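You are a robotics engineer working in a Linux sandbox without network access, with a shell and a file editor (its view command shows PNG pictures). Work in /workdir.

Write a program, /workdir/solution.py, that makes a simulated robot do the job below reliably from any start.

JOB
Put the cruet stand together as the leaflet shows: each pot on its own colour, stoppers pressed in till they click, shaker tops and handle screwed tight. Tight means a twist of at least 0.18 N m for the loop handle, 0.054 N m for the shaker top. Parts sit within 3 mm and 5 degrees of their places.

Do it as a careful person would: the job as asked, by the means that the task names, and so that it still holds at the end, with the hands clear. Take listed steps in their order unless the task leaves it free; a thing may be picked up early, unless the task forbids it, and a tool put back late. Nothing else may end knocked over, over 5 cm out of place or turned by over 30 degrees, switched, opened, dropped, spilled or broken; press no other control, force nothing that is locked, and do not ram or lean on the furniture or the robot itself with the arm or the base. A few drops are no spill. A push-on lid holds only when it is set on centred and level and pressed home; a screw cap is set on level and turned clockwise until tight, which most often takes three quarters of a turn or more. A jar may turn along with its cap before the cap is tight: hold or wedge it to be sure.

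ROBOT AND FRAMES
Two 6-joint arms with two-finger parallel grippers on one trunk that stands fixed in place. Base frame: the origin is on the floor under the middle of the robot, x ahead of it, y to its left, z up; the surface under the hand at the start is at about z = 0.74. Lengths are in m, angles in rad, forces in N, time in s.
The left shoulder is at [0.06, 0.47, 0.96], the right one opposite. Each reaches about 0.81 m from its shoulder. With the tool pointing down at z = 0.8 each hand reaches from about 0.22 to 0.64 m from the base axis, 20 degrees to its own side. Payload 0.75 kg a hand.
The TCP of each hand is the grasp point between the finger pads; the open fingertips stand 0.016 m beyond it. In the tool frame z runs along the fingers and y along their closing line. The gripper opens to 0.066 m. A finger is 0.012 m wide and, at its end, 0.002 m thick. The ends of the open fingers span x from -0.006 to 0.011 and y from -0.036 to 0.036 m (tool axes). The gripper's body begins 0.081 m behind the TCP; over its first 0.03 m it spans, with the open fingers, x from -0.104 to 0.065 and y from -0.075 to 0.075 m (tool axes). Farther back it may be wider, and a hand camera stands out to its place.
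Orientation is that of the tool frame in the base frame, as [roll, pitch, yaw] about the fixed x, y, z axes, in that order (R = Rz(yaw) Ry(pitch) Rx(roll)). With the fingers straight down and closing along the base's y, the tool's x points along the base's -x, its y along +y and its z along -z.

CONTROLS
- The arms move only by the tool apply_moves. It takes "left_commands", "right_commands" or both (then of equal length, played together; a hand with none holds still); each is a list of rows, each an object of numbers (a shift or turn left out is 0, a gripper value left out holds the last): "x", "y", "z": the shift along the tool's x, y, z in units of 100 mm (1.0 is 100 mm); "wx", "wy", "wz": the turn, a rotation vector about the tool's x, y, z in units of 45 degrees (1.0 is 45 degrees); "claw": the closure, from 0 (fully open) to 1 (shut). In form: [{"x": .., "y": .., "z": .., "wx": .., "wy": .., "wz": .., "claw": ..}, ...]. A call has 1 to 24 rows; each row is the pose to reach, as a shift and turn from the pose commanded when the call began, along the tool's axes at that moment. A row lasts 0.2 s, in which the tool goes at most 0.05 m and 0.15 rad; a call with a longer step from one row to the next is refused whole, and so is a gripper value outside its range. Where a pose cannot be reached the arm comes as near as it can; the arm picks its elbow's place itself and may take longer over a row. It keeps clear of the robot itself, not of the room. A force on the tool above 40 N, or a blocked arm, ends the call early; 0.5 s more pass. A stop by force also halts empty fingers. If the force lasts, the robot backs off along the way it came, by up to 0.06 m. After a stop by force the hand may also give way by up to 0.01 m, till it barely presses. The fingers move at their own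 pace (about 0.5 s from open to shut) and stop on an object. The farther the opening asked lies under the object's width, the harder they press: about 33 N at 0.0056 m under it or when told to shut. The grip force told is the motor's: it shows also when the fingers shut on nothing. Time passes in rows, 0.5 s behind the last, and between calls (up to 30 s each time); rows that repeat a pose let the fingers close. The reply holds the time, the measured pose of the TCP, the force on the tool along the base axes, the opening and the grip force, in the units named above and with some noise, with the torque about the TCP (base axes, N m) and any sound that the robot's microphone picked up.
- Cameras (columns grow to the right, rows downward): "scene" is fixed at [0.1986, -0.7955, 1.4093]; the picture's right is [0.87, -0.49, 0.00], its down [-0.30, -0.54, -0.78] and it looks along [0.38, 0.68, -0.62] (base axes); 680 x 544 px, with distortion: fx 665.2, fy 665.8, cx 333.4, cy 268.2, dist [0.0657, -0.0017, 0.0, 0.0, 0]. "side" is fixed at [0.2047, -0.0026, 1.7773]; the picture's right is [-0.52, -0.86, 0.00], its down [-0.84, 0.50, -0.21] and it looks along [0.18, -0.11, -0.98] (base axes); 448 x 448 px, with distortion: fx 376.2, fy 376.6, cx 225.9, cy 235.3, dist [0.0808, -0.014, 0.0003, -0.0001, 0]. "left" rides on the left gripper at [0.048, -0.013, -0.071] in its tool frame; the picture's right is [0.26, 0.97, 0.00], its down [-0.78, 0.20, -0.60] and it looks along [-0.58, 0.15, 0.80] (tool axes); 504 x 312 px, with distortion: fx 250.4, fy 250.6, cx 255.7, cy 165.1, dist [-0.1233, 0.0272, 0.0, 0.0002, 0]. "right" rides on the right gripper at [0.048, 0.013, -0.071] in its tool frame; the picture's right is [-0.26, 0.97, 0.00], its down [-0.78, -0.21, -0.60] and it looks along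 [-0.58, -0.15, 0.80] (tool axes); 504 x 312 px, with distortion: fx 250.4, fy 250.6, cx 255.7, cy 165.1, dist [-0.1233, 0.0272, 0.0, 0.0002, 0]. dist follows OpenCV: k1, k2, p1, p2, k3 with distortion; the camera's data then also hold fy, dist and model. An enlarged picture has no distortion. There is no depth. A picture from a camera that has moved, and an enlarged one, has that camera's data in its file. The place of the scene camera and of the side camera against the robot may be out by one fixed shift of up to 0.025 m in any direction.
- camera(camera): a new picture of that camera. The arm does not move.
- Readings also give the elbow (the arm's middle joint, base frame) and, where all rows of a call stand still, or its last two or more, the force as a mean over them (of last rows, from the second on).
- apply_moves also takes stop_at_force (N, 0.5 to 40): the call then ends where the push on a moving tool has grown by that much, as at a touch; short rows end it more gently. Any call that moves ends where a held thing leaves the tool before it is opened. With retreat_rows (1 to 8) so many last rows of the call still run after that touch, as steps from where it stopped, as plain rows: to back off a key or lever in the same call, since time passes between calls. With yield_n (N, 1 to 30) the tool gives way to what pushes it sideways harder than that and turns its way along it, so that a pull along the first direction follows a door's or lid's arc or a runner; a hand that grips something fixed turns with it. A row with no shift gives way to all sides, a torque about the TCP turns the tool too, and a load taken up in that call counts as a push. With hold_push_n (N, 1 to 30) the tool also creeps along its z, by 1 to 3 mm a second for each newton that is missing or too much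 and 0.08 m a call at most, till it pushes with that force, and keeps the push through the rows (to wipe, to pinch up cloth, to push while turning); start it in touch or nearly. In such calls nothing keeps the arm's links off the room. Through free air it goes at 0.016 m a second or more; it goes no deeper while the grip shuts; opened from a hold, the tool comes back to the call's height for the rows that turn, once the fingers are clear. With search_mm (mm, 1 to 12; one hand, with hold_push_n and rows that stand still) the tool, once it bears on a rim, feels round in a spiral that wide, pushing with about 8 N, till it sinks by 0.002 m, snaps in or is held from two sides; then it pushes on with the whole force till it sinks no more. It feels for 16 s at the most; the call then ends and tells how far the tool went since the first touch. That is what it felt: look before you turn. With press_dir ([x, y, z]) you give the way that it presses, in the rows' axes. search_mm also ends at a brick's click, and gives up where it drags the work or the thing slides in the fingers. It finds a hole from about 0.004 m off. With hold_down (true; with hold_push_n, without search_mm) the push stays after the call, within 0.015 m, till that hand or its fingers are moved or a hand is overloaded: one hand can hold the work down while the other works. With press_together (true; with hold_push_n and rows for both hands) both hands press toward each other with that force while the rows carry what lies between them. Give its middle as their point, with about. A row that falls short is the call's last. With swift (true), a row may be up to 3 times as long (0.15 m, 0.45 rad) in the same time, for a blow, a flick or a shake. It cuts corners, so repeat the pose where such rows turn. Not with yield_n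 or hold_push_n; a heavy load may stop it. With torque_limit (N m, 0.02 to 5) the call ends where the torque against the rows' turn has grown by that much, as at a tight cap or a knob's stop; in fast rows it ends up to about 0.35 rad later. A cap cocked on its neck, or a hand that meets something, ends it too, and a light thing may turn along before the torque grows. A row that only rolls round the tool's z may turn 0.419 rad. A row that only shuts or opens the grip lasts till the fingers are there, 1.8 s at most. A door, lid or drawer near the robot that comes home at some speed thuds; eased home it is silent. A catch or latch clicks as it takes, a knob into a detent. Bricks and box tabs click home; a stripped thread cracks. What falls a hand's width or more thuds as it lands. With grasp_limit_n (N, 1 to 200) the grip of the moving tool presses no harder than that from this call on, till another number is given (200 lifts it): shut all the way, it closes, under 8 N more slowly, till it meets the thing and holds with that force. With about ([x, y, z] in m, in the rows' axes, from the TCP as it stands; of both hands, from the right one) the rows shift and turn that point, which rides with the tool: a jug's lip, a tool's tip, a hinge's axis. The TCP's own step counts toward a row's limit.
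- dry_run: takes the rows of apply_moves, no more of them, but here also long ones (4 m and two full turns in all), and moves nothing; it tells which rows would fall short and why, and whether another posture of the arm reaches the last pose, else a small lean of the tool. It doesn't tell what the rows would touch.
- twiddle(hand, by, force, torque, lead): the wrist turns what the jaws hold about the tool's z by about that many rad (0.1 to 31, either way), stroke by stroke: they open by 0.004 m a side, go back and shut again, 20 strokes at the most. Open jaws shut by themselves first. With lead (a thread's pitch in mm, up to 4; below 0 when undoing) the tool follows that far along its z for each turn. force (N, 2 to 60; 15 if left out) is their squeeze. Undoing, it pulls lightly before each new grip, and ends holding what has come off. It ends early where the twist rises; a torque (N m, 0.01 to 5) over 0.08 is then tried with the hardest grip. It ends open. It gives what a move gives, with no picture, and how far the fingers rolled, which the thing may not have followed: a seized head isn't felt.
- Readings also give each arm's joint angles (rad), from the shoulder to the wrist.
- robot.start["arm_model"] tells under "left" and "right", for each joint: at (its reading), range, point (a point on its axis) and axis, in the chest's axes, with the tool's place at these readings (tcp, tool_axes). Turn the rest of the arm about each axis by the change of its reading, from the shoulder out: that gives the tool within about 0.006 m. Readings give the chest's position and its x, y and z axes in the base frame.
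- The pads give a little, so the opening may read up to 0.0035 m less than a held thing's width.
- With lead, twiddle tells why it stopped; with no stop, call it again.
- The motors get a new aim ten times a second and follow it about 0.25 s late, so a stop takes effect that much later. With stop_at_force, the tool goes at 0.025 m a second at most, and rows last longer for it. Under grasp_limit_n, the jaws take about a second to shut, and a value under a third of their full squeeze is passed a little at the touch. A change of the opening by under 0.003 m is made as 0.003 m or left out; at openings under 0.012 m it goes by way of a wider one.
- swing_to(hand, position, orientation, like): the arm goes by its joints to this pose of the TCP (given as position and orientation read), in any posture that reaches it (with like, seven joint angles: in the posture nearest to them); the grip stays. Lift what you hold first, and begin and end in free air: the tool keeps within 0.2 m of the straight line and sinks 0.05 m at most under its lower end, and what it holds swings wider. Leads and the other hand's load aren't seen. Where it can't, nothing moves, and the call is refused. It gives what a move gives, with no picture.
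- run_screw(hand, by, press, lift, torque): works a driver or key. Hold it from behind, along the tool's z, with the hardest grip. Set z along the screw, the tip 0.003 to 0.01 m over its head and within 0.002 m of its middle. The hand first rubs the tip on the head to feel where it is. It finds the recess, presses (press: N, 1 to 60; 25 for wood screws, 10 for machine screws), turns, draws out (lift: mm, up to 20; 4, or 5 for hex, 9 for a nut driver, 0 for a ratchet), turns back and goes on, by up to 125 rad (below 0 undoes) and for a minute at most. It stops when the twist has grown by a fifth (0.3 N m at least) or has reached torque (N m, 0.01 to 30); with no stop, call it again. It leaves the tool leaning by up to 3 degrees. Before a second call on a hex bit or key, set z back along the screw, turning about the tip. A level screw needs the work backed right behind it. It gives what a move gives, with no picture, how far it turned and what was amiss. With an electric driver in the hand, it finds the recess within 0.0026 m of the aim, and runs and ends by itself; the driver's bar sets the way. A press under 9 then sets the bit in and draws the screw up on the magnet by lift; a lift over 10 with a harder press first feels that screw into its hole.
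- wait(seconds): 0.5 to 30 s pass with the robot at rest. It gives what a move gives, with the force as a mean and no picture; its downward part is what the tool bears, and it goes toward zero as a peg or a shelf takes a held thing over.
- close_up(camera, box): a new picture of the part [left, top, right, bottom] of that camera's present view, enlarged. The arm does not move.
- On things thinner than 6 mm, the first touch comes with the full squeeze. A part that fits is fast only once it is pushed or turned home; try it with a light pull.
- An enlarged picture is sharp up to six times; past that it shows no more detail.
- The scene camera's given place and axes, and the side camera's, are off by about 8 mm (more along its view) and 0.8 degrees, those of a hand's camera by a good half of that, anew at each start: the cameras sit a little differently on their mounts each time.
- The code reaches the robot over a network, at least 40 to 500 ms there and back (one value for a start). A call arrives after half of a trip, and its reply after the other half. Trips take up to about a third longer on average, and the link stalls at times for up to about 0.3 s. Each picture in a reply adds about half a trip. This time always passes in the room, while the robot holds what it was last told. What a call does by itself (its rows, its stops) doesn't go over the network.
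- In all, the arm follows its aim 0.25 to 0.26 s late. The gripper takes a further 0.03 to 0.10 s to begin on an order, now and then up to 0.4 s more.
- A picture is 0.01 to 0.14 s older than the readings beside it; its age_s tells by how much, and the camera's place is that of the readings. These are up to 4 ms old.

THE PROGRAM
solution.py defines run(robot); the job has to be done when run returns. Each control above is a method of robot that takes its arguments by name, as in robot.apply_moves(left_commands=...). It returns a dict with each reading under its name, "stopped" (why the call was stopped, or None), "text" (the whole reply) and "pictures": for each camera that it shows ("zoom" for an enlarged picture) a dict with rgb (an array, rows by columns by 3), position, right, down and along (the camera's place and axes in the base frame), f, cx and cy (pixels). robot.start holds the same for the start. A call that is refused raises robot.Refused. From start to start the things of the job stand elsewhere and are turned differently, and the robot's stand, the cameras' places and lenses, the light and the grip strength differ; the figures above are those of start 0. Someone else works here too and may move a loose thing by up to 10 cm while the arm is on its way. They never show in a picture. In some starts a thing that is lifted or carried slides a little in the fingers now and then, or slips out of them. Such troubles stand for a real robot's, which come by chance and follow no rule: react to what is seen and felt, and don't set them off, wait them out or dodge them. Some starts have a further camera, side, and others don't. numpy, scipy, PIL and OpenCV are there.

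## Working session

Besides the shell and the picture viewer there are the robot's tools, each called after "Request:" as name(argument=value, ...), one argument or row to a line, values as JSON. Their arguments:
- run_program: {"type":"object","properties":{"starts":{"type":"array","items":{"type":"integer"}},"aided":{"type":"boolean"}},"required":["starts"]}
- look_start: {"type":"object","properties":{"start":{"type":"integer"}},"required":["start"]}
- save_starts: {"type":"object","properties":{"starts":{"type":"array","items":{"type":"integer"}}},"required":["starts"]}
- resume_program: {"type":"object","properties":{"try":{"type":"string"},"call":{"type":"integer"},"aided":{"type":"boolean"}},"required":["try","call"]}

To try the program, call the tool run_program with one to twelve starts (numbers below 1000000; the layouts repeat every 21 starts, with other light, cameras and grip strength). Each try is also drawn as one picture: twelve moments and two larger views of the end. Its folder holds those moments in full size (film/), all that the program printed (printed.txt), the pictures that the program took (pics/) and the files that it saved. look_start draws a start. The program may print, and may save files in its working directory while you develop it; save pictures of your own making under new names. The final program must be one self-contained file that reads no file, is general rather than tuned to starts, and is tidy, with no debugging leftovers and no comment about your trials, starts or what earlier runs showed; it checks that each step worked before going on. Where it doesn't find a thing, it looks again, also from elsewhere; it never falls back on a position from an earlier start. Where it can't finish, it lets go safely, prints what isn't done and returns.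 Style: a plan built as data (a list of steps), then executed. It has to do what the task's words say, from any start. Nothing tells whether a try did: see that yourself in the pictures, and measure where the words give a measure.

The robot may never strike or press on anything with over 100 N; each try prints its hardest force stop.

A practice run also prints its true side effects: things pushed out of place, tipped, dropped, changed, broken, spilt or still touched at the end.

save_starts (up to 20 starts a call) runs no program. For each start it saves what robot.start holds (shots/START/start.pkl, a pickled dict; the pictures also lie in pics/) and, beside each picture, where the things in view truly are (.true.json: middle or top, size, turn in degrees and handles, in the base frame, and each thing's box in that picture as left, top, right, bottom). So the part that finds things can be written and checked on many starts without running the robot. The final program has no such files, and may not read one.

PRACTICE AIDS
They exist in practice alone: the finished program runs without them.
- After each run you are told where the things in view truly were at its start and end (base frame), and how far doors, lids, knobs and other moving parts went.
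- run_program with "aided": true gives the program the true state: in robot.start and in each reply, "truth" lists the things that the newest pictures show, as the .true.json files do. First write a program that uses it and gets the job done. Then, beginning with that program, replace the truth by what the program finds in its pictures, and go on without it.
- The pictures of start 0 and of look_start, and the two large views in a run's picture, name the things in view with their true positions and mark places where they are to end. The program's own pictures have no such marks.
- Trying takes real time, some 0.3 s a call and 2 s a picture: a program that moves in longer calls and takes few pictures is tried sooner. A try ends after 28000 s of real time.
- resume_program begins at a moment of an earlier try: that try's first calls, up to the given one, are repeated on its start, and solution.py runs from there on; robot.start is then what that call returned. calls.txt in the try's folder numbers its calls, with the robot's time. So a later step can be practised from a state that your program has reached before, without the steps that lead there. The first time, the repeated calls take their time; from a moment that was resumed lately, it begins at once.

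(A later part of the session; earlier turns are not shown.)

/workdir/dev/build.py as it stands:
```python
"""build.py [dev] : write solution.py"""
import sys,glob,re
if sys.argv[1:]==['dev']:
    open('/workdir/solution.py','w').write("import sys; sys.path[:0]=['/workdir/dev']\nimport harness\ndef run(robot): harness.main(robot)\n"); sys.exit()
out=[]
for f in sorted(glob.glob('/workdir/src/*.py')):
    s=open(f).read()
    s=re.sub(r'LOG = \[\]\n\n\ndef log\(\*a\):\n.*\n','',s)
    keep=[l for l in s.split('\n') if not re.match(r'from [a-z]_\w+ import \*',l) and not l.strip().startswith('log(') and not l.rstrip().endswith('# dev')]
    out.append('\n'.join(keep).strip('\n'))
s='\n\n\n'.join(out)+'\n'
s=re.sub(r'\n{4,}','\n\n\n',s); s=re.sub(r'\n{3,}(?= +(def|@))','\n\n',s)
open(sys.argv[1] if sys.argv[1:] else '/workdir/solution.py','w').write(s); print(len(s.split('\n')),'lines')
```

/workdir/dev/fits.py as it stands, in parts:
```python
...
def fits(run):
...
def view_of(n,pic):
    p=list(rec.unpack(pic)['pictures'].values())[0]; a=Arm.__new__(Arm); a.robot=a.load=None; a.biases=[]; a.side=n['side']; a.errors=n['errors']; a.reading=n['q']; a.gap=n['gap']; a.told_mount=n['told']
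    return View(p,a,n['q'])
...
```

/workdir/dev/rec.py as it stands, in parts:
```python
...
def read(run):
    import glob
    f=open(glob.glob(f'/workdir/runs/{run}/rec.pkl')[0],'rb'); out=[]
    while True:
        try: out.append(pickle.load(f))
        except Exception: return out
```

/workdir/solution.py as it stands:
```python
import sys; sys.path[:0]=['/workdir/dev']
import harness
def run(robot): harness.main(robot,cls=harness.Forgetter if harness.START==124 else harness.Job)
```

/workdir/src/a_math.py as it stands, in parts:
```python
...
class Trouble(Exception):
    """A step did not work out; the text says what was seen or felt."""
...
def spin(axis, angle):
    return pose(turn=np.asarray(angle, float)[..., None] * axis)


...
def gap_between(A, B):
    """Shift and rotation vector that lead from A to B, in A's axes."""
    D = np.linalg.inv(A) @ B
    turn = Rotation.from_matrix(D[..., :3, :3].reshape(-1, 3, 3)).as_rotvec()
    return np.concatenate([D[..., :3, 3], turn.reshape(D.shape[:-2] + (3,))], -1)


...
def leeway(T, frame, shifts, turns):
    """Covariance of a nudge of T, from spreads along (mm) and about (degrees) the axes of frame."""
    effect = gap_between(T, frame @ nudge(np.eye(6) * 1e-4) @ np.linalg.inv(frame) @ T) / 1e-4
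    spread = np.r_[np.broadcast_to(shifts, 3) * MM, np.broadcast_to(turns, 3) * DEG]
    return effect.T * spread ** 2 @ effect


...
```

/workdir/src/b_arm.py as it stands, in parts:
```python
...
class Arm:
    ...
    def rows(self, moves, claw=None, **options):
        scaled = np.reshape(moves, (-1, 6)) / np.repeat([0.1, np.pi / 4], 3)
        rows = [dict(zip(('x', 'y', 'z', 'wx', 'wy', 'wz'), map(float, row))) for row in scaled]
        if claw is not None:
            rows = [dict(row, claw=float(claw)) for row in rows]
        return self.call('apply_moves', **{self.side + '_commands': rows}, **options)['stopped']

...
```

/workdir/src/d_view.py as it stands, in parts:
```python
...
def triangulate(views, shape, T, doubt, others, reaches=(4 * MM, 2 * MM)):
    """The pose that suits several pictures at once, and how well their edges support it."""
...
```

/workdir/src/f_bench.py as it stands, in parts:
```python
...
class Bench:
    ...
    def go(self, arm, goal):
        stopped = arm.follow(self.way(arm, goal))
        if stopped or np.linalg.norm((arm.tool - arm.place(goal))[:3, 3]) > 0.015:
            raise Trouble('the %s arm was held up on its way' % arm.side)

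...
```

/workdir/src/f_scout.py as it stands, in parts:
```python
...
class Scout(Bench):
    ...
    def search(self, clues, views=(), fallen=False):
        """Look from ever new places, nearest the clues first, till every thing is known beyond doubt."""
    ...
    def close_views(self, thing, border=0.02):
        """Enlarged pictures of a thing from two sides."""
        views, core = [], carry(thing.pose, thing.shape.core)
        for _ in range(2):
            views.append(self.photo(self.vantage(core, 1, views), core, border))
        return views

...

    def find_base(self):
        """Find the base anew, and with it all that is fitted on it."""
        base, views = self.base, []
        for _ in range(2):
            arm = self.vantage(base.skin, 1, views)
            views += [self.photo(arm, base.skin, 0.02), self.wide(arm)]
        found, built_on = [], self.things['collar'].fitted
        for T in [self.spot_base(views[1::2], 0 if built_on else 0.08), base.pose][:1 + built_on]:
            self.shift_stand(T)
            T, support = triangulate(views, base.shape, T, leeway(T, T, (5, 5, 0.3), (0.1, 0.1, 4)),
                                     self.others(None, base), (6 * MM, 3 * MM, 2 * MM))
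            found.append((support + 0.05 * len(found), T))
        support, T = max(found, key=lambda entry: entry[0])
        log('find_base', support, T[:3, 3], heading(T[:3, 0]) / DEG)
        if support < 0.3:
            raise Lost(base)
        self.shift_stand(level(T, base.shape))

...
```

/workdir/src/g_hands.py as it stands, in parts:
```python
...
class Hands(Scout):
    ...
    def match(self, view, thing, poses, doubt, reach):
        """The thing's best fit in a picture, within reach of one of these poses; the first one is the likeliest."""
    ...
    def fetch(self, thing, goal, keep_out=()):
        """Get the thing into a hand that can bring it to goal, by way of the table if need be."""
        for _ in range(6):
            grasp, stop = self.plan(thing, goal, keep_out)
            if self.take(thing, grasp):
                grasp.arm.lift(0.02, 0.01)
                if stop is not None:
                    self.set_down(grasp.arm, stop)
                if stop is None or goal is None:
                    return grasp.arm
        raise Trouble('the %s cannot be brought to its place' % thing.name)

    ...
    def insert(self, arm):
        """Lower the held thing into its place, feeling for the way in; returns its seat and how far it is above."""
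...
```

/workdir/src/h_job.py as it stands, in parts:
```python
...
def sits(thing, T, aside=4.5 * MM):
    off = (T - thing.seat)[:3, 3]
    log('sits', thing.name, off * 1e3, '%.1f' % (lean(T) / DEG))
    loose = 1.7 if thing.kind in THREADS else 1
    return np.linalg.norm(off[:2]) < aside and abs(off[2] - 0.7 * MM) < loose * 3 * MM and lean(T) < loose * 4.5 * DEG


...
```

```bash
cd /workdir && awk -F'[][ ]' '$2>=1020' runs/031_start142/log.txt | grep -v -E "idle|stroke" | cut -c1-200
```

```text
[1027 1253] measure liner sup 0.84 share 1.00  [ 1.11 -0.53  0.41] [ 0.23  0.45 -0.79]
[1027 1253] plan liner direct 0.8 pick 0.1 put 0.5
[1032 1265] measure liner sup 0.75 share 1.00  [0.13 0.89 0.48] [-0.18  0.25  0.17]
[1034 1266] review
[1039 1271] take liner left miss [ 0.03 -0.53  1.04] gap 34.8 of 52 at [-0.84 -1.37  6.61] tilt 10 q [-61.  35.  91.   7.  46. -35.] [0.2 0.6 3.1]
[1043 1276] in_hand liner sup 0.83 share 0.91 [-0.83 -0.56  1.33] [-0.33  1.03  0.02]
[1043 1276]     bias left [-0.29  0.25]
[1043 1276] peephole [0. 0. 0.] 0.79 from 0.79
[1045 1278] measure crock sup 0.81 share 0.60  [-0.05 -0.38 -1.39] [-0.62  0.12 -0.01]
[1048 1280] probe [0. 0. 0.] from [0.13 0.93 4.11]
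[1050 1282]   at [ 1.18  1.59 -7.62] [ 0.8 -1.6  0.6]
[1055 1287]     push 8 [-0.28 -0.39  1.34] [ 3.2 -1.5  5.6]
[1055 1287]   down [-0.61 -0.16  1.33] [ 3.2 -1.5  5.6]
[1061 1292]     bare -21
[1061 1292] measure liner sup 0.84 share 0.64  [ 0.19 -0.79 -0.63] [0.23 0.63 0.67]
[1061 1292] sits liner [-0.01 -1.01 -0.62] 0.7
[1061 1292] == fit lid
[1061 1292] plan lid direct 0.6 pick 0.1 put 0.2
[1065 1298] measure lid sup 0.87 share 1.00  [-0.27  0.32  0.07] [-0.05 -0.09 -0.07]
[1067 1300] review
[1072 1304] take lid left miss [ 0.76 -0.58  0.87] gap 12.5 of 30 at [1.1  0.17 8.02] tilt 0 q [-59.  30. 107.   0.  42. -20.] [0.7 0.6 5.1]
[1076 1310] in_hand lid sup 0.82 share 0.59 [ 1.23 -0.42  0.65] [-0.85 -1.2   0.25]
[1076 1310]     bias left [-0.28  0.28]
[1076 1310] peephole [20.  0.  0.] 0.72 from 0.72
[1079 1312]     bare -18
[1079 1312] measure liner sup 0.82 share 0.83  [-0.24  0.18 -0.58] [0.64 0.13 0.07]
[1085 1318] probe [0. 0. 0.] from [ 0.14 -0.61  1.2 ]
[1086 1319]   at [ 0.45 -1.08 -6.32] [1.2 0.1 0.8]
[1087 1319]   down [-0.61 -1.   -0.43] [ 4.9 -1.4 -1.2]
[1093 1324]     bare -10
[1093 1324] measure lid sup 0.84 share 0.96  [-0.63 -0.67 -2.05] [-0.2  -0.6   0.21]
[1093 1324] sits lid [-0.48 -0.67 -2.05] 0.6
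[1093 1324] == fit handle
[1093 1324] plan handle direct 3.1 pick 0.4 put 0.0
[1097 1332]     far 0.70 after 0.70
[1097 1332] measure handle sup 0.70 share 0.93  [-0.42  0.41 -1.28] [ 0.24  0.65 -0.42]
[1099 1333] review
[1104 1338] take handle left miss [1.09 1.24 0.04] gap 11.9 of 29 at [ 2.3   0.01 11.69] tilt 60 q [ -1.  26. 133. -42.  47. 154.] [ 0.  -0.7  4.1]
[1109 1348] in_hand handle sup 0.77 share 0.65 [ 0.46 -0.72  0.63] [0.25 0.3  0.15]
[1109 1348]     bias left [-0.29  0.31]
[1109 1348] peephole [-10.   -17.32   0.  ] 0.49 from 0.47
[1112 1350]     far 0.68 after 0.68
[1112 1350] measure gallery sup 0.68 share 0.22  [ 1.34 -0.42 -0.23] [-0.01  0.07 -0.04]
[1120 1357] probe [0. 0. 0.] from [-0.    0.19  1.89]
[1121 1359]   at [ 0.15 -0.82 -4.97] [1.3 0.5 0.3]
[1122 1359]   down [-0.59 -2.18 -0.12] [-0.6 -0.5  1.8]
[1128 1364] measure handle sup 0.77 share 0.73  [-0.44 -0.64 -0.21] [ 0.15  0.18 -0.01]
[1128 1364] sits handle [-0.23 -0.44 -0.21] 0.2
[1128 1364] == screw handle
[1128 1364] sweep left [ -31.84   33.93   61.34    0.     84.73 -146.84] 148.1637343521275
[1132 1371]     far 0.71 after 0.71
[1132 1371] measure handle sup 0.71 share 1.00  [ 0.55  0.37 -1.13] [-0.55  0.2   0.07]
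[1303 1574] inspect handle 0.57  [ 0.01 -0.66 -0.33] [-0.08  0.43  3.82]
[1303 1574] == check lid
[1310 1590]     bare 3
[1310 1590] inspect lid 0.74  [-0.3   0.27 -2.41] [ 0.02 -0.17 -2.98]
[1310 1590] sits lid [-1.01 -0.4  -2.41] 0.2
[1310 1590] TROUBLE Trouble('the lid does not sit in its place') 
[1314 1594] plan lid direct 1.9 pick 0.4 put 0.3
[1319 1606]     bare -38
[1319 1606] measure lid sup 0.83 share 1.00  [-0.52 -1.15  0.88] [-0.09  0.05  0.12]
[1321 1607] review base 0.73/0.2 rest 0.78/0.4
[1326 1612] take lid left miss [-0.36  0.14 -0.31] gap 12.3 of 30 at [0.63 0.74 8.46] tilt 20 q [-21.  45.  67. -22.  64. -97.] [-1.   0.8  5.1]
[1330 1615] in_hand lid sup 0.86 share 0.62 [-0.22 -0.23  0.81] [0.02 0.78 0.07]
[1330 1615]     bias left [-0.29  0.31]
[1330 1615] peephole [20.   34.64  0.  ] 0.64 from 0.13
[1333 1618]     bare -20
[1333 1618] measure liner sup 0.87 share 0.89  [-1.43 -0.52 -0.53] [0.26 0.09 0.08]
[1338 1622] probe [0. 0. 0.] from [-0.51  0.83  1.13]
[1339 1624]   at [ 0.75  0.06 -4.88] [ 0.3 -0.7  1.3]
[1340 1624]   down [0.54 0.27 1.52] [ 4.8 -1.3 -1.2]
[1346 1629]     bare 24
[1346 1629] measure lid sup 0.87 share 1.00  [ 0.41  0.41 -0.75] [-0.26  0.03 -0.57]
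[1346 1629] sits lid [ 0.42  0.35 -0.75] 0.3
[1352 1637]     bare -4
[1352 1637] inspect lid 0.76  [-0.05 -0.19 -2.11] [-0.08 -0.32 -1.6 ]
[1352 1637] sits lid [ 0.36  0.25 -2.11] 0.3
```

```bash
cd /workdir && cat > tmp/t41.py <<'EOF'
import sys; sys.path[:0]=['/workdir/src','/workdir/dev']
import rec, numpy as np
from b_arm import *
np.set_printoptions(precision=3,suppress=True,linewidth=200)
i=0; prev=None
for name,k,r in rec.read(sys.argv[1]):
    if name in('note','start') or 'refused' in r: continue
    i+=1
    if int(sys.argv[2])<=i<=int(sys.argv[3]) and name=='apply_moves':
        side='left' if k.get('left_commands') else 'right'; rows=k[side+'_commands']
        print(i,side,len(rows),np.array(list(rows[-1].values())),'\n   ',r[side+'_position'],np.array(r[side+'_joint angles']),r[side+'_force'],r['stopped'],'|',' '.join(l for l in r['text'].split('\n') if not l.startswith(('left_','right_','chest','clock')))[:500])
EOF
python3 tmp/t41.py 031_start143 333 342; python3 tmp/t41.py 031_start142 333 337
```

```text
333 right 2 [-0.077  0.021 -0.351 -0.004 -0.033 -0.005] 
    [0.5689, -0.2393, 0.8691] [0.412 0.707 0.    1.145 0.04  1.138 0.045] [1.0, 0.3, -1.9] None | right joints allow a turn about the tool's z of: [2.967, -2.967]
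334 right 10 [ 0.164  2.038 -0.733 -0.102  0.029 -0.492] 
    [0.4751, -0.0583, 0.9543] [0.766 0.778 0.    0.728 0.047 1.473 0.01 ] [4.9, 4.5, 0.0] None | right joints allow a turn about the tool's z of: [2.967, -2.967]
337 right 4 [ 0.578 -0.22  -0.041  0.005  0.036  0.016] 
    [0.4483, -0.1148, 0.9548] [ 0.723  0.511  0.     1.196  0.051  1.285 -0.026] [2.8, 1.9, -0.1] None | right joints allow a turn about the tool's z of: [2.967, -2.967]
340 right 4 [-0.593  0.291 -0.064 -0.005 -0.05  -0.023] 
    [0.4725, -0.0567, 0.971] [0.771 0.749 0.    0.73  0.044 1.477 0.009] [3.1, 3.4, 0.3] None | right joints allow a turn about the tool's z of: [2.967, -2.967]
341 left 1 [-0.048 -0.018 -0.066 -0.011 -0.006  0.017] 
    [0.3026, 0.5368, 1.088] [-0.192 -0.34   0.     1.831 -0.098  1.674  0.056] [-3.1, 0.3, -1.4] None | left joints allow a turn about the tool's z of: [2.967, -2.967]
342 left 1 [0.   0.   0.   0.   0.   0.   0.47] 
    [0.3034, 0.5375, 1.0884] [-0.192 -0.339  0.     1.827 -0.099  1.672  0.058] [-1.1, 0.4, -1.0] None | left joints allow a turn about the tool's z of: [2.967, -2.967]
333 right 1 [0. 0. 0. 0. 0. 0. 1.] 
    [0.5677, -0.1548, 0.8391] [ 0.789  0.764  0.     1.501 -1.459  0.768 -1.056] [-2.0, -3.0, 1.7] None | right joints allow a turn about the tool's z of: [4.014, -1.92]
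334 right 3 [ 0.27  -0.007 -0.17   0.008  0.013  0.002] 
    [0.5659, -0.1536, 0.8549] [ 0.792  0.728  0.     1.506 -1.421  0.771 -1.108] [3.9, 2.7, -3.8] None | right joints allow a turn about the tool's z of: [4.189, -1.92]
335 right 19 [-0.418 -3.115 -1.922  1.044 -0.007 -0.605] 
    [0.4335, 0.1824, 0.9302] [ 1.127  1.026  0.     0.665 -0.634  0.504 -2.375] [2.1, 5.6, -2.4] None | right joints allow a turn about the tool's z of: [5.411, -0.698]
336 left 1 [-0.027 -0.026 -0.022 -0.003 -0.01   0.021] 
    [0.3017, 0.529, 1.0824] [-0.284 -0.389  0.     1.888  0.054  1.602  0.072] [-1.8, -1.0, -2.4] None | left joints allow a turn about the tool's z of: [3.142, -2.967]
337 left 1 [0.    0.    0.    0.    0.    0.    0.445] 
    [0.3011, 0.5291, 1.0832] [-0.284 -0.389  0.     1.885  0.054  1.607  0.072] [-1.7, -0.3, -1.4] None | left joints allow a turn about the tool's z of: [3.142, -2.967]
```

```bash
cd /workdir && cat runs/03[01]_*/log.txt runs/028_*/log.txt | grep " sits " | python3 -c "
import sys,re,collections,numpy as np
d=collections.defaultdict(list)
for l in sys.stdin:
    m=re.match(r'\[.*?\] sits (.*?) \[(.*?)\] (\S+)',l); d[m[1].split()[-1]].append([*map(float,m[2].split()),float(m[3])])
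np.set_printoptions(precision=1,suppress=True,linewidth=200)
for k,v in d.items():
    v=np.array(v); print(k,len(v),'z',np.percentile(v[:,2],[0,5,25,50,75,95,100]),'xy',np.percentile(np.hypot(*v[:,:2].T),[50,90,100]),'lean',np.percentile(v[:,3],[50,90,100]))
"
```

```text
collar 18 z [-0.6 -0.6 -0.2  0.   0.3  0.5  0.7] xy [0.7 1.6 1.9] lean [0.3 0.6 2. ]
gallery 18 z [-1.5 -1.1 -0.6  0.   0.4  1.3  1.6] xy [0.8 1.5 1.8] lean [0.6 1.  1.3]
cruet 53 z [-1.4 -0.6  0.   0.5  0.8  1.2  1.5] xy [1.2 2.3 3.3] lean [0.4 1.4 2.7]
stopper 49 z [-2.2 -1.1 -0.4  0.   0.6  1.2  2.4] xy [0.6 1.4 2. ] lean [0.6 1.7 3. ]
shaker 34 z [-1.4 -1.  -0.6 -0.2  0.3  1.   1.2] xy [1.1 2.1 3.5] lean [1.1 2.2 4.1]
top 33 z [-2.1 -2.  -1.2 -0.9 -0.6  0.   0.1] xy [0.7 1.4 2.1] lean [0.5 1.4 1.7]
crock 16 z [-1.9 -1.5 -1.  -0.3 -0.   0.4  0.7] xy [1.1 1.7 2.3] lean [0.6 1.5 4.1]
liner 15 z [-1.2 -1.  -0.6 -0.2  0.2  0.8  1.3] xy [1.  1.6 2. ] lean [0.5 1.1 1.2]
lid 23 z [-2.4 -2.3 -1.9 -1.5 -1.3 -0.4  0.1] xy [1.1 2.3 2.7] lean [0.5 0.8 1. ]
handle 14 z [-1.5 -1.4 -1.1 -1.  -0.5 -0.1  0. ] xy [1.5 2.4 4.8] lean [0.3 1.1 1.5]
```

```bash
cd /workdir && rm -rf tmp/src_031 && cp -r src tmp/src_031 && cat > tmp/e41.py <<'EOF'
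import sys; sys.path.insert(0,'/workdir/dev'); from ed import *
sub(F,"[:3, 3]) > 0.015:\n            raise Trouble('the %s arm was held up","[:3, 3]) > 0.024:\n            raise Trouble('the %s arm was held up")
sub(H,"and abs(off[2] - 0.7 * MM) < loose * 3 * MM and","and abs(off[2] + 0.5 * MM) < loose * 4 * MM and")
sub(H,"""            return
        for _ in range(6):
            angle = gap_between(gallery.pose, gallery.seat)[5]
""","""            return
        gallery.pose = self.facing(gallery)
        for _ in range(6):
            angle = gap_between(gallery.pose, gallery.seat)[5]
""")
sub(S,"""    def find_base(self):
""",'''    def facing(self, gallery):
        """The gallery's pose, after its wide rings have been told from its narrow ones in two close pictures."""
        views, others = self.close_views(gallery, 0.01), self.others(None, gallery)
        turns = gallery.pose @ spin(EZ, AZIMUTHS[::6])
        supports = [triangulate(views, gallery.shape, T, leeway(T, T, 1.5, (0.5, 0.5, 2)), others)[1] for T in turns]
        log('facing', np.array(supports))
        return turns[np.argmax(supports)]

    def find_base(self):
''')
EOF
python3 tmp/e41.py; grep -n "inspect gallery" runs/031_*/log.txt runs/030_*/log.txt | cut -c1-120; cat dev/sim.py
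```

```text
runs/031_start124/log.txt:111:[312 502] inspect gallery 0.59  [-0.72  0.28 -1.  ] [-0.14  0.2  -2.89]
runs/031_start143/log.txt:273:[654 922] inspect gallery 0.56  [-0.88  0.78  0.11] [ 0.18 -0.04 -1.58]
runs/031_start143/log.txt:396:[895 1194] inspect gallery 0.48  [-2.   -0.86 -0.12] [-0.37 -0.3   0.09]
runs/031_start143/log.txt:502:[1124 1454] inspect gallery 0.50  [-1.11 -0.82 -0.51] [1.17 0.52 1.19]
runs/031_start143/log.txt:618:[1356 1726] inspect gallery 0.51  [-0.25  1.57 -0.73] [-0.1  -0.5  -0.72]
runs/031_start143/log.txt:729:[1586 1985] inspect gallery 0.51  [-1.05  0.27 -0.27] [1.5  0.77 0.31]
runs/031_start143/log.txt:821:[1789 2224] inspect gallery 0.51  [-0.81 -0.08 -0.68] [-0.01  0.06 -0.06]
"""kinematic dry run of the whole plan on the detected layouts"""
import sys; sys.path[:0]=['/workdir/src','/workdir/dev']
from h_job import *; import pickle,rec,dv,time,types
np.set_printoptions(precision=2,suppress=True,linewidth=220)
def follow(self,path,*a,**k):
    path=np.reshape(path,(-1,6)); self.reading=self.sent=path[-1]-self.offset
    m=np.minimum(path-JOINT_LOW,JOINT_HIGH-path).min()
    if m<-.12 or path[:,2].min()<.3: log('   !! limit',path[np.minimum(path-JOINT_LOW,JOINT_HIGH-path).min(1).argmin()]/DEG); J[0].warn.append('limit')
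Arm.follow=follow
def jaws(self,gap,**k):
    self.gap=min(gap,OPEN)
    if gap==0 and J[0].target: self.gap=J[0].target
Arm.jaws=jaws; Arm.relax=lambda s:None
def press(s,goal,n): s.force=np.array([0,0,n]); s.snaps+=n>15
Arm.press=press
def roll(s,a,p): s.reading=s.sent=s.reading+a*np.eye(6)[5]; J[0].rolled+=max(a,0); s.twist=.5 if J[0].rolled>J[0].need else 0
Arm.roll=roll
J=[None]
class Sim(Job):
    def survey(s):
        for n,(T,_) in s.P.items(): s.things[n].pose=T
        for a in s.arms: a.reading=a.sent=station(a,*PARKED)
        s.fence(); s.warn=[]; s.takes=0; s.target=0; s.rolled=0; s.need=1e9; s.info=[]
    def measure(s,arm,thing,*a): return types.SimpleNamespace(pose=thing.pose,support=1,share=1)
    def review(s,*a): pass
    def in_hand(s,arm): arm.load.pose=arm.tool@arm.hold
    def inspect(s,thing,*a): s.vantage(carry(thing.pose,thing.shape.core),1,[]); return thing.pose,1
    def find_base(s): s.vantage(s.base.skin,1,[]); s.base.pose=s.base.pose@spin(EZ,s.dice.uniform(-.6,.6))
    def take(s,thing,g): s.target=g.width; s.takes+=1; r=super().take(thing,g); s.target=0; return r
    def set_down(s,arm,stop): s.info.append(arm.load.name.replace(' ','_')); super().set_down(arm,stop)
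    def drag(s,g): s.info.append('DRAG%.0f'%(100*np.linalg.norm(g-s.base.pose[:3,3]))); super().drag(g)
    def screw(s,t): s.target=THREADS[t.kind].width; s.rolled=0; s.need=(1.5 if t.kind=='top' else 4)*2*np.pi; super().screw(t); s.target=0
    def sweep(s,*a): r=super().sweep(*a); s.info.append('%.0f'%(np.ptp(r[1][:,5])/DEG)); return r
    def recover(s,t):
        if t: s.warn.append(str(t))
        super().recover(t)
def sim(n,seed=0):
    f=open(f'/workdir/tmp/sim_{n}.txt','w'); LOG[:]=[lambda *a:print(*a,file=f,flush=True)]
    R=type('R',(),dict(start=rec.unpack(rec.read(dv.RUNS[n])[0][2]),Refused=KeyError)); b=J[0]=Sim(R); b.P=pickle.load(open(f'/workdir/tmp/det_{n}.pkl','rb')); b.dice=np.random.default_rng(seed)
    t0=time.time(); left,why=b.carry_out(PLAN); b.withdraw()
    print(n,'%.0fs'%(time.time()-t0),'takes',b.takes,b.base.pose[:2,3],*b.info,b.warn or '',('FAIL',left[0]) if left else '',flush=True); return b
if __name__=='__main__':
    for n in sys.argv[1:]: sim(int(n))
```

```bash
cd /workdir && sed -i 's/^    def find_base(s): s.vantage/    def facing(s,g): s.vantage(s.vantage(carry(g.pose,g.shape.core),1,[]) and carry(g.pose,g.shape.core),1,[]); return g.pose\n&/' dev/sim.py && cat > tmp/t42.py <<'EOF'
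import sys; sys.path[:0]=['/workdir/dev','/workdir/src']
from fits import *
np.set_printoptions(precision=2,suppress=True,linewidth=200)
for run in sys.argv[1:]:
    F=[(n,p) for n,p in fits(run) if n['name']=='gallery' and n.get('how')=='inspect']
    for a,b in zip(F[::2],F[1::2]):
        vs=[view_of(*a),view_of(*b)]; n=a[0]; oth=[(SHAPES[k],T) for k,T in n['others']]
        print(run,n['pic'],np.array([triangulate(vs,SHAPES['gallery'],T,leeway(T,T,1.5,(.5,.5,2)),oth)[1] for T in n['pose']@spin(EZ,AZIMUTHS[::6])]))
EOF
OMP_NUM_THREADS=1 python3 tmp/t42.py 031_start124 031_start143
```

```text
031_start124 308 [0.59 0.5  0.45 0.38 0.45 0.52]
031_start143 651 [0.56 0.63 0.56 0.49 0.43 0.49]
031_start143 891 [0.48 0.57 0.5  0.45 0.39 0.43]
031_start143 1121 [0.5  0.59 0.54 0.49 0.41 0.45]
031_start143 1352 [0.5  0.59 0.53 0.49 0.4  0.45]
031_start143 1583 [0.51 0.59 0.54 0.5  0.41 0.46]
031_start143 1785 [0.5  0.59 0.54 0.48 0.41 0.46]
```

```bash
cd /workdir && for r in 031_start130 031_start141 031_start142; do echo $r; grep -E "== screw|idle|stroke|inspect (first|second|handle)" runs/$r/log.txt | cut -c1-220 | awk '/== screw handle/{h=1} {if(!h) print; else a[n++]=$0} END{for(i=n-3;i<n;i++) print a[i]}'; done
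```

```text
031_start130
[588 947] == screw first top
[605 967] stroke gap 34.8 push 12.1 [ 0.06  0.17 -0.42] [ 0.6 -1.  15.5]
[613 978]    idle 0.06 [0.03 0.   0.03 0.02 0.05 0.03 0.06 0.07] [-1.16  0.44 -1.45] [ 0.6 -1.5 13.8] gap 34.8
[621 988] stroke gap 34.7 push 12.4 [-0.11 -0.4   0.19] [-1.2 -1.2 13.5]
[629 999]    idle 0.06 [ 0.05 -0.01  0.    0.    0.   -0.01  0.    0.03] [-0.8 -1.4 -1.7] [-2.2 -1.5 12.4] gap 34.6
[636 1008] stroke gap 34.5 push 12.1 [-0.02 -0.08 -0.51] [ 1.3  2.6 14.3]
[644 1019]    idle 0.06 [-0.    0.02 -0.    0.05  0.03 -0.01 -0.    0.08] [-0.09 -1.07 -1.99] [ 2.1  2.  14.8] gap 34.3
[653 1030] stroke gap 34.8 push 13.5 [ 0.06 -0.84 -0.4 ] [ 4.   4.5 13.7]
[661 1041]    idle 0.06 [0.   0.03 0.06 0.02 0.   0.03 0.03 0.05] [ 0.86 -1.65 -1.9 ] [ 3.1  1.6 15.4] gap 34.8
[669 1050] stroke gap 34.8 push 12.1 [-0.21 -0.12 -0.01] [ 3.5  2.2 14.3]
[677 1061]    idle 0.06 [0.02 0.03 0.02 0.   0.06 0.1  0.22 0.21] [-0.49 -0.62 -1.12] [ 2.1  2.  10.3] gap 34.8
[686 1075] inspect first top 0.65  [ 0.57 -0.61 -1.25] [-0.3   0.15 -2.72]
[718 1118] == screw second top
[732 1136] stroke gap 34.3 push 8.0 [-0.39  0.   -1.98] [ 2.2  1.4 13.8]
[739 1146]    idle 0.06 [-0.02 -0.02 -0.02 -0.02 -0.03 -0.01  0.  ] [-0.51 -0.11 -2.5 ] [ 0.4 -1.2  9.7] gap 34.3
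[747 1156] stroke gap 34.2 push 12.7 [ 0.62 -0.59 -0.71] [ 0.9  1.7 12.6]
[754 1165]    idle 0.06 [-0.01 -0.02 -0.05  0.01  0.    0.    0.03] [-0.24 -1.46 -2.11] [-0.9  0.1 13.2] gap 34.2
[763 1176] stroke gap 34.2 push 10.7 [-0.46 -0.07 -0.21] [ 3.   1.  12.3]
[770 1186]    idle 0.06 [ 0.   -0.02 -0.01  0.01  0.    0.02 -0.03] [-0.97 -0.24 -1.11] [ 0.9 -0.1 10.6] gap 34.2
[779 1196] stroke gap 34.5 push 12.9 [-0.73  0.87 -0.72] [ 4.5  3.2 15. ]
[786 1206]    idle 0.06 [ 0.01  0.04  0.   -0.02  0.02 -0.01 -0.01] [-0.15 -1.28 -1.74] [ 4.1  1.2 14.3] gap 34.5
[794 1216] stroke gap 34.3 push 13.1 [-0.82  0.25 -0.59] [ 3.   2.1 16. ]
[801 1226]    idle 0.06 [-0.01  0.    0.    0.01 -0.04 -0.01  0.03] [-1.49  0.28 -2.28] [ 1.  -0.3 11.2] gap 34.3
[808 1234] stroke gap 34.5 push 13.7 [-0.31 -0.48 -0.77] [-0.6  0.  14.3]
[813 1241]    idle 0.06 [0.03 0.1  0.12 0.21 0.16] [-1.05 -1.47 -2.37] [ 1.  -0.1 13.2] gap 34.2
[822 1256] inspect second top 0.63  [-0.33 -1.15 -0.57] [-0.45  0.2   1.44]
[1111 1665] stroke gap 7.2 push 5.7 [-0.58 -0.9  -0.18] [-5.  -3.   8.6]
[1114 1669]    idle 0.03 [0.06 0.12 0.32] [-1.4  -0.79 -0.32] [-3.6 -2.7  7.2] gap 7.3
[1124 1687] inspect handle 0.61  [ 1.02  0.08 -0.98] [-0.19  0.4   3.03]
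031_start141
[531 698] == screw first top
[547 715] stroke gap 34.2 push 12.8 [ 1.06 -0.9  -1.52] [ 3.7  4.9 14.8]
[555 724]    idle 0.04 [0.06 0.04 0.01 0.03 0.07 0.04 0.04 0.06] [-1.34  2.12 -3.14] [ 1.3  2.9 10.8] gap 34.2
[562 732] stroke gap 34.2 push 10.5 [ 0.39 -1.19 -0.62] [ 0.8 -2.  14.5]
[570 741]    idle 0.04 [0.04 0.01 0.04 0.03 0.04 0.01 0.06 0.04] [-3.28  3.6  -2.02] [ 0.   0.7 10.1] gap 33.8
[577 749] stroke gap 34.6 push 13.2 [ 1.98 -0.98 -0.59] [ 1.5  1.  14.8]
[585 758]    idle 0.04 [-0.01  0.03  0.04  0.06 -0.    0.03  0.04  0.03] [-0.49  0.29 -3.54] [ 0.6  1.9 10.3] gap 34.2
[592 766] stroke gap 34.6 push 14.3 [ 0.1  -0.86 -1.22] [ 0.6  0.9 14.4]
[600 775]    idle 0.04 [0.01 0.04 0.03 0.06 0.06 0.07 0.07 0.03] [-0.75  0.88 -3.61] [ 2.9  4.7 13.2] gap 34.2
[610 785] stroke gap 34.9 push 15.3 [ 1.15 -0.9  -0.  ] [ 0.6 -0.3 15.2]
[618 794]    idle 0.04 [0.07 0.01 0.04 0.03 0.04 0.07 0.16 0.27] [-1.46  2.02 -4.34] [3.3 5.9 8.4] gap 34.2
[628 808] inspect first top 0.63  [1.02 0.57 0.6 ] [-0.09 -0.22 -2.4 ]
[656 843] == screw second top
[672 860] stroke gap 34.2 push 13.1 [ 0.33 -1.58 -0.82] [ 0.9  1.6 13.5]
[680 869]    idle 0.04 [0.03 0.07 0.03 0.04 0.06 0.01 0.06 0.04] [-1.91  1.39 -2.53] [ 1.5  5.1 10. ] gap 34.2
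[687 877] stroke gap 34.9 push 12.2 [ 0.24 -1.03  0.91] [ 3.   1.6 12.6]
[695 886]    idle 0.04 [0.04 0.01 0.06 0.03 0.03 0.07 0.03 0.04] [-1.67 -0.14 -0.36] [4.  4.1 9.4] gap 34.9
[703 894] stroke gap 34.9 push 13.2 [-0.31 -0.67 -0.2 ] [ 3.2  2.7 13.1]
[711 903]    idle 0.04 [-0.    0.01  0.04  0.04  0.03  0.04  0.04  0.06] [-0.93 -0.32 -1.81] [ 2.9  2.3 11.1] gap 34.9
[719 911] stroke gap 34.2 push 12.7 [ 0.53 -1.15  0.1 ] [ 2.5 -0.2 13.5]
[727 920]    idle 0.04 [-0.02  0.04  0.07  0.07  0.04  0.03  0.04  0.04] [-0.39 -1.11 -1.84] [2.1 1.3 9.2] gap 34.2
[734 928] stroke gap 34.9 push 15.2 [-0.08 -0.07  0.43] [ 3.7  1.3 15.3]
[742 937]    idle 0.04 [0.04 0.01 0.01 0.01 0.04 0.1  0.16 0.21] [-2.58  0.8  -4.52] [3.9 3.6 9.3] gap 34.2
[749 945] stroke gap 34.9 push 12.1 [ 0.83 -0.46  1.06] [ 1.9  0.9 13. ]
[750 946]    idle 0.04 [0.22] [ 0.03 -1.94 -2.09] [ 2.2  1.4 11. ] gap 34.6
[759 962] inspect second top 0.67  [ 0.28 -0.8   0.24] [ 0.06 -0.21 -0.78]
[888 1128] inspect handle 0.59  [-0.69  1.03 -0.2 ] [ 0.   -0.19 -3.52]
[1039 1306] stroke gap 7.2 push 7.0 [ 0.3  -0.3   2.12] [ 0.3 -0.7  7.8]
[1048 1317]    idle 0.04 [0.06 0.01 0.04 0.04 0.04 0.01 0.04 0.14 0.36] [ 0.46 -0.76  1.25] [ 0.4 -1.2  9.6] gap 7.6
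[1058 1335] inspect handle 0.59  [ 0.05 -0.26  1.48] [-0.64  0.13  3.12]
031_start142
[650 838] == screw first top
[666 853] stroke gap 34.8 push 8.0 [-0.49 -0.51 -0.92] [ 4.5 -1.6 12.7]
[671 858]    idle 0.08 [-0.01 -0.03 -0.04 -0.01 -0.06] [ 0.07 -1.03 -1.52] [ 2.  -1.6 11.5] gap 34.8
[678 866] stroke gap 34.1 push 11.9 [ 0.73  0.03 -0.99] [ 0.2 -0.4 14.6]
[683 872]    idle 0.08 [ 0.   -0.02 -0.01 -0.05 -0.01] [ 1.03 -0.57 -1.52] [-0.4  1.2 15.6] gap 34.1
[691 880] stroke gap 35.0 push 11.8 [ 0.43 -0.42 -0.88] [ 1.4 -0.3 12.5]
[696 886]    idle 0.08 [-0.02 -0.03 -0.02 -0.04 -0.02] [-0.66 -0.16 -1.21] [-0.1  0.5 10.8] gap 35.0
[702 892] stroke gap 34.1 push 8.0 [-0.09  0.32 -0.48] [-1.4  1.1 12.8]
[707 898]    idle 0.08 [-0.03 -0.02 -0.05 -0.04  0.02] [ 0.3  -0.58 -0.91] [ 1.9 -0.1 12.8] gap 34.1
[717 906] stroke gap 34.8 push 13.2 [-0.33 -0.75 -0.75] [ 0.1 -0.9 14.3]
[722 912]    idle 0.08 [ 0.   -0.01  0.   -0.05 -0.04] [ 0.23 -1.43 -1.31] [-1.6 -0.2 14.1] gap 34.8
[729 919] stroke gap 34.8 push 8.0 [-1.01  0.13 -0.63] [-2.3  0.5 13. ]
[734 925]    idle 0.08 [-0.04  0.   -0.06 -0.06 -0.01] [-1.29 -0.05 -1.19] [ 5.1 -3.7 12.7] gap 34.8
[741 932] stroke gap 34.3 push 12.8 [-0.93  0.51 -1.13] [ 1.3 -0.9 12.2]
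[746 938]    idle 0.08 [-0.02  0.   -0.03 -0.02 -0.04] [-0.49 -0.5  -1.52] [ 4.  -3.2 12.9] gap 34.3
[754 946] stroke gap 34.8 push 15.5 [-0.87 -0.15 -1.69] [ 0.5  0.4 17. ]
[759 952]    idle 0.08 [-0.04 -0.03 -0.03  0.   -0.02] [-0.38 -1.   -2.28] [ 4.4 -3.  15.6] gap 34.8
[765 959] stroke gap 34.3 push 8.0 [-0.52  0.53 -1.58] [ 5.3 -2.9 13. ]
[770 964]    idle 0.08 [0.04 0.09 0.12 0.11 0.14] [ 0.14 -0.98 -1.67] [ 4.  -2.4  9.8] gap 34.3
[779 973] stroke gap 35.0 push 10.6 [-1.17  0.35 -0.69] [ 1.9 -0.3 12.2]
[781 975]    idle 0.08 [0.1  0.13] [-1.02  0.65 -1.09] [-0.4  1.  14.1] gap 35.0
[790 987] inspect first top 0.62  [-2.4  -0.48 -0.69] [-0.68 -0.15 -0.52]
[823 1024] == screw second top
[839 1044] stroke gap 34.3 push 8.0 [ 0.45 -0.3  -0.6 ] [ 2.4 -0.6 14.3]
[843 1049]    idle 0.07 [ 0.01 -0.03 -0.04 -0.03] [ 0.15 -0.6  -0.81] [0.6 0.2 9. ] gap 34.1
[849 1055] stroke gap 34.3 push 8.0 [ 0.11 -0.23 -0.4 ] [ 1.2 -0.7 13.2]
[853 1060]    idle 0.07 [ 0.01  0.01  0.01 -0.04] [-0.54 -0.72 -1.05] [ 1.4 -0.9  9.1] gap 34.3
[863 1069] stroke gap 34.5 push 13.1 [-0.3   0.01 -0.61] [ 2.2 -0.2 12.8]
[867 1074]    idle 0.07 [ 0.02 -0.03  0.02 -0.01] [-0.43 -1.11 -1.15] [ 5.7 -2.6 13.8] gap 34.5
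[875 1082] stroke gap 35.0 push 15.6 [-0.41  0.5  -0.62] [ 0.5 -1.3 14.3]
[879 1087]    idle 0.07 [-0.06 -0.01 -0.01 -0.01] [-0.56 -0.29 -1.98] [ 0.6 -1.4 15.1] gap 35.0
[886 1093] stroke gap 34.5 push 12.5 [-1.65  0.51 -1.45] [-1.9  1.1 15.3]
[890 1098]    idle 0.07 [-0.03 -0.01 -0.04 -0.03] [-1.61  0.28 -1.91] [ 1.1 -0.6 16.2] gap 34.5
[898 1106] stroke gap 34.3 push 13.2 [-0.36 -0.44 -1.19] [ 4.2 -1.5 14.9]
[902 1110]    idle 0.07 [-0.01  0.01 -0.04 -0.04] [-0.47 -1.2  -1.78] [ 2.8 -1.7 12.2] gap 34.3
[909 1117] stroke gap 34.3 push 12.4 [-0.86  0.4  -1.13] [ 4.  -1.3 14.7]
[913 1122]    idle 0.07 [-0.03  0.02 -0.01  0.02] [-0.23 -1.02 -1.71] [ 2.5 -3.3 11.8] gap 34.3
[920 1128] stroke gap 34.5 push 10.1 [-0.2   0.42 -0.73] [ 0.8 -0.6 13.2]
[924 1133]    idle 0.07 [-0.03  0.01  0.01 -0.01] [-0.23 -0.43 -1.93] [ 0.6 -1.3 10.7] gap 34.3
[931 1140] stroke gap 35.0 push 12.4 [-1.09  0.38 -0.91] [ 0.9 -0.3 15.4]
[935 1144]    idle 0.07 [-0.03  0.01 -0.01 -0.06] [-0.41 -0.02 -1.41] [ 4.4 -2.3 15.4] gap 35.0
[943 1152] stroke gap 34.3 push 10.2 [-0.53  1.16 -2.65] [-0.6 -0.6 14.1]
[947 1157]    idle 0.07 [-0.01  0.02  0.14  0.2 ] [-0.08 -0.11 -3.07] [-0.4 -0.9 13.8] gap 34.3
[956 1165] stroke gap 34.3 push 13.3 [-0.31 -0.31  0.88] [ 1.2  0.2 12.4]
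[959 1168]    idle 0.07 [0.08 0.11 0.11] [ 0.19 -1.58 -0.39] [ 3.2 -1.5 10.1] gap 34.3
[969 1182] inspect second top 0.64  [-1.13 -1.78 -0.82] [-0.37 -0.27  0.27]
[1292 1555] stroke gap 7.0 push 6.4 [ 0.38  0.37 -0.25] [ 3.7 -2.6 14.6]
[1294 1558]    idle 0.04 [0.15 0.38] [ 0.28  0.17 -0.46] [-0.1 -1.7 11.7] gap 7.5
[1303 1574] inspect handle 0.57  [ 0.01 -0.66 -0.33] [-0.08  0.43  3.82]
```

```bash
cd /workdir && cat > tmp/t43.py <<'EOF'
import glob,re,numpy as np
np.set_printoptions(precision=2,suppress=True,linewidth=200)
for f in sorted(glob.glob('/workdir/runs/0[23]*/log.txt')):
    if f.split('/')[3]<'026': continue
    cur=None; out=[]
    for l in open(f):
        if ' sweep ' in l: cur=[]; out.append(cur)
        m=re.search(r'idle \S+ \[(.*?)\].*gap (\S+)',l)
        if m and cur is not None and m[1].strip(): cur+= [(float(x),float(m[2])) for x in m[1].split()]
    s=[]
    for c in out:
        if len(c)<3: continue
        t=np.array(c)[:,0]
        if c[0][1]>20:
            pre=t[:-7]; s.append('top n%d base %.2f pre %.2f peak %.2f l3 %.2f'%(len(t),np.median(t),np.convolve(pre,np.ones(7)/7,'valid').max() if len(pre)>7 else -1,t.max(),t[-3:].mean()))
        else: s.append('H n%d base %.2f pre %.2f end %.2f'%(len(t),np.median(t),t[:-3].max() if len(t)>3 else -1,t[-1]))
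    if s: print(f.split('/')[3][:3],f.split('/')[3][9:],' | '.join(s))
EOF
python3 tmp/t43.py
```

```text
026 43 top n38 base 0.03 pre 0.05 peak 0.18 l3 0.16 | top n40 base 0.05 pre 0.05 peak 0.24 l3 0.18 | H n101 base 0.04 pre 0.11 end 0.48
026 47 top n40 base 0.01 pre 0.03 peak 0.22 l3 0.17 | top n7 base 0.12 pre -1.00 peak 0.32 l3 0.24 | top n7 base 0.13 pre -1.00 peak 0.37 l3 0.20 | top n7 base 0.22 pre -1.00 peak 0.28 l3 0.26 | top n7 base 0.14 pre -1.00 peak 0.19 l3 0.16 | top n7 base 0.12 pre -1.00 peak 0.27 l3 0.19 | top n7 base 0.13 pre -1.00 peak 0.20 l3 0.14
026 49 top n41 base -0.01 pre 0.01 peak 0.16 l3 0.12 | top n41 base -0.01 pre -0.01 peak 0.14 l3 0.13 | H n99 base 0.04 pre 0.08 end 0.33
026 62 top n42 base 0.02 pre 0.04 peak 0.22 l3 0.17 | top n40 base 0.01 pre 0.03 peak 0.19 l3 0.16 | H n100 base 0.05 pre 0.12 end 0.52
027 47 top n44 base 0.03 pre 0.07 peak 0.16 l3 0.15 | top n43 base 0.01 pre 0.03 peak 0.20 l3 0.15
027 48 top n41 base 0.04 pre 0.04 peak 0.21 l3 0.17 | top n40 base 0.01 pre 0.03 peak 0.20 l3 0.15 | H n99 base 0.03 pre 0.08 end 0.33
027 53 top n42 base 0.01 pre 0.03 peak 0.23 l3 0.15 | top n42 base 0.00 pre 0.01 peak 0.20 l3 0.14 | H n99 base 0.03 pre 0.08 end 0.30
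027 66 top n38 base 0.04 pre 0.05 peak 0.20 l3 0.16 | top n44 base 0.02 pre 0.03 peak 0.15 l3 0.14 | H n100 base 0.04 pre 0.09 end 0.39
027 83 top n41 base 0.05 pre 0.05 peak 0.18 l3 0.14 | top n39 base 0.03 pre 0.03 peak 0.25 l3 0.17
028 47 top n45 base 0.01 pre 0.08 peak 0.20 l3 0.19 | top n44 base 0.00 pre 0.01 peak 0.18 l3 0.14 | H n100 base 0.05 pre 0.10 end 0.51
028 50 top n40 base 0.03 pre 0.04 peak 0.29 l3 0.21 | top n40 base 0.02 pre 0.04 peak 0.18 l3 0.15 | H n100 base 0.04 pre 0.10 end 0.30
028 51 top n42 base 0.05 pre 0.06 peak 0.15 l3 0.14 | top n43 base 0.03 pre 0.03 peak 0.21 l3 0.17 | H n100 base 0.03 pre 0.06 end 0.52
028 55 top n41 base 0.01 pre 0.01 peak 0.20 l3 0.15 | top n42 base 0.03 pre 0.05 peak 0.28 l3 0.21 | H n100 base 0.01 pre 0.07 end 0.54
028 69 top n40 base 0.03 pre 0.04 peak 0.18 l3 0.15 | top n46 base 0.01 pre 0.02 peak 0.22 l3 0.17 | H n99 base 0.02 pre 0.06 end 0.39
028 83 top n42 base 0.01 pre 0.01 peak 0.14 l3 0.11 | top n43 base -0.01 pre -0.00 peak 0.17 l3 0.15
030 105 top n44 base -0.02 pre -0.01 peak 0.19 l3 0.17 | top n41 base 0.02 pre 0.02 peak 0.21 l3 0.16
030 107 top n42 base 0.02 pre 0.03 peak 0.15 l3 0.14 | top n42 base 0.01 pre 0.02 peak 0.20 l3 0.16
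030 112 top n41 base 0.00 pre 0.01 peak 0.20 l3 0.17
030 117 top n42 base 0.03 pre 0.03 peak 0.17 l3 0.14 | top n41 base 0.02 pre 0.03 peak 0.23 l3 0.17 | H n99 base 0.05 pre 0.10 end 0.43
030 119 top n42 base 0.03 pre 0.04 peak 0.20 l3 0.15 | top n43 base 0.03 pre 0.04 peak 0.24 l3 0.18 | H n102 base 0.04 pre 0.10 end 0.52
030 123 top n39 base 0.04 pre 0.05 peak 0.24 l3 0.16 | top n39 base 0.02 pre 0.03 peak 0.18 l3 0.14 | H n100 base 0.05 pre 0.09 end 0.41
031 124 top n42 base 0.02 pre 0.04 peak 0.24 l3 0.21 | top n44 base 0.00 pre 0.01 peak 0.21 l3 0.15 | H n100 base 0.03 pre 0.08 end 0.49
031 130 top n40 base 0.03 pre 0.04 peak 0.22 l3 0.18 | top n40 base 0.00 pre 0.01 peak 0.21 l3 0.16 | H n99 base 0.06 pre 0.10 end 0.32
031 136 top n40 base 0.02 pre 0.03 peak 0.19 l3 0.18 | top n43 base -0.01 pre 0.00 peak 0.17 l3 0.15 | H n101 base 0.03 pre 0.10 end 0.52
031 141 top n40 base 0.04 pre 0.06 peak 0.27 l3 0.17 | top n41 base 0.04 pre 0.05 peak 0.22 l3 0.20 | H n100 base 0.04 pre 0.09 end 0.36
031 142 top n47 base -0.02 pre -0.01 peak 0.14 l3 0.12 | top n43 base -0.01 pre 0.00 peak 0.20 l3 0.10 | H n100 base 0.04 pre 0.09 end 0.38
```

```bash
cd /workdir; python3 dev/build.py tmp/final.py; python3 -m pyflakes tmp/final.py 2>&1 | head; awk 'length>120{print FILENAME":"FNR": "length}' tmp/final.py | wc -l;  awk 'length>120{print FNR": "$0}' tmp/final.py; grep -n "log\b\|dev\|\.sup\b\|note(" tmp/final.py | grep -v "np.log"
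cat > tmp/unused.py <<'EOF'
import ast,sys,collections
src=open(sys.argv[1]).read(); t=ast.parse(src)
loads=collections.Counter(); 
for n in ast.walk(t):
    if isinstance(n,ast.Name) and isinstance(n.ctx,ast.Load): loads[n.id]+=1
    if isinstance(n,ast.Attribute) and isinstance(n.ctx,ast.Load): loads['.'+n.attr]+=1
for n in ast.walk(t):
    if isinstance(n,(ast.FunctionDef,ast.ClassDef)) and not(loads[n.name] or loads['.'+n.name]) and not n.name.startswith('__'): print('def',n.name,n.lineno)
    if isinstance(n,ast.Attribute) and isinstance(n.ctx,ast.Store) and not loads['.'+n.attr]: print('attr',n.attr,n.lineno)
    if isinstance(n,ast.FunctionDef):
        L={x.id for x in ast.walk(n) if isinstance(x,ast.Name) and isinstance(x.ctx,ast.Load)}
        for x in ast.walk(n):
            if isinstance(x,ast.Name) and isinstance(x.ctx,ast.Store) and x.id not in L and x.id!='_': print('local',n.name,x.id,x.lineno)
        for a in n.args.args:
            if a.arg not in L: print('arg',n.name,a.arg,n.lineno)
for n in t.body:
    if isinstance(n,ast.Assign):
        for x in ast.walk(n.targets[0]):
            if isinstance(x,ast.Name) and not loads[x.id]: print('global',x.id)
    if isinstance(n,(ast.Import,ast.ImportFrom)):
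        for a in n.names:
            if not loads[a.asname or a.name]: print('import',a.name)
EOF
python3 tmp/unused.py tmp/final.py
```

```text
2308 lines
python3.13: No module named pyflakes
15
539:         flat = straight = (np.dstack(np.meshgrid(*(np.arange(2, n + 3, 4) for n in self.size))) - self.centre) / self.focal
550:                 depths = np.minimum(depths, np.where(enter > leave, 1 / np.maximum(enter, 1e-9), np.inf).reshape(depths.shape))
585:         return np.dstack([red - green, blue - green, green - np.median(green[::4, ::4][np.isinf(self.veil[:len(green[::4]), :len(green[0, ::4])])])])
731:     checks = [Fit(view, shape, T, np.diag(np.repeat([0.5 * MM, 0.3 * DEG], 3) ** 2), others, None, MM) for view in views]
1248:                 found += [(score * np.roll(match, -k, 1).diagonal().mean(), T @ spin(EZ, k * np.pi / 3)) for k in range(6)]
1266:                 chosen.append(np.linalg.norm((qs[:, None] - qs[chosen]) * (3, 1, 1, 1.5, 1.5, 1), axis=2).min(1).argmax())
1307:             thing.pose = spots[thing].pose if thing in spots else self.examine(views, thing, level(thing.pose, thing.shape))[0]
1371:         tips = pose(turn=[around(6 * i / count, angle * DEG) for angle, count in ((10, 6), (20, 12)) for i in range(count)])
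1509:            for kind, length in (('collar', 30), ('stopper', 35), ('crock', 52), ('liner', 51), ('top', 20), ('lid', 27))}
1547:         self.usable = np.array([room(carry(tools, hand_skin(width + 2 * MM)[0]), 0, SHAPES[kind].solids, 2 * MM) > -0.5 * MM
1550:         self.awkward = ((7 - depths) / 4 + (tilts / 70) ** 2 + np.clip((np.abs(tilts + 35) - 40) / 25, 0, 1.7) ** 2)[:, None]
1651:                     cost = leg(start, there, thing.kind == 'handle') + 3.5 + min(leg(there, end).min(), 20 + 5 * lean(T))
1863:         steps = MM * np.array([(0, 0, 0)] + [np.add(around(i, radius), (0, 0, lift)) for i in range(6) for radius, lift in
2017:         points = carry(pose(places[:, None], (heading(self.base.pose[:3, 0]) + np.array(turns))[:, None] * EZ), np.array(points))
2273:         """Work through the steps, going back over the earlier ones after each trouble; returns what is left, and why."""
arg aim self 206
local settle attempt 273
arg lower self 1921
def find 1994
arg find base 1994
def align 2089
def click 2116
def screw 2161
arg stroke self 2205
attr detail 717
global EX
```

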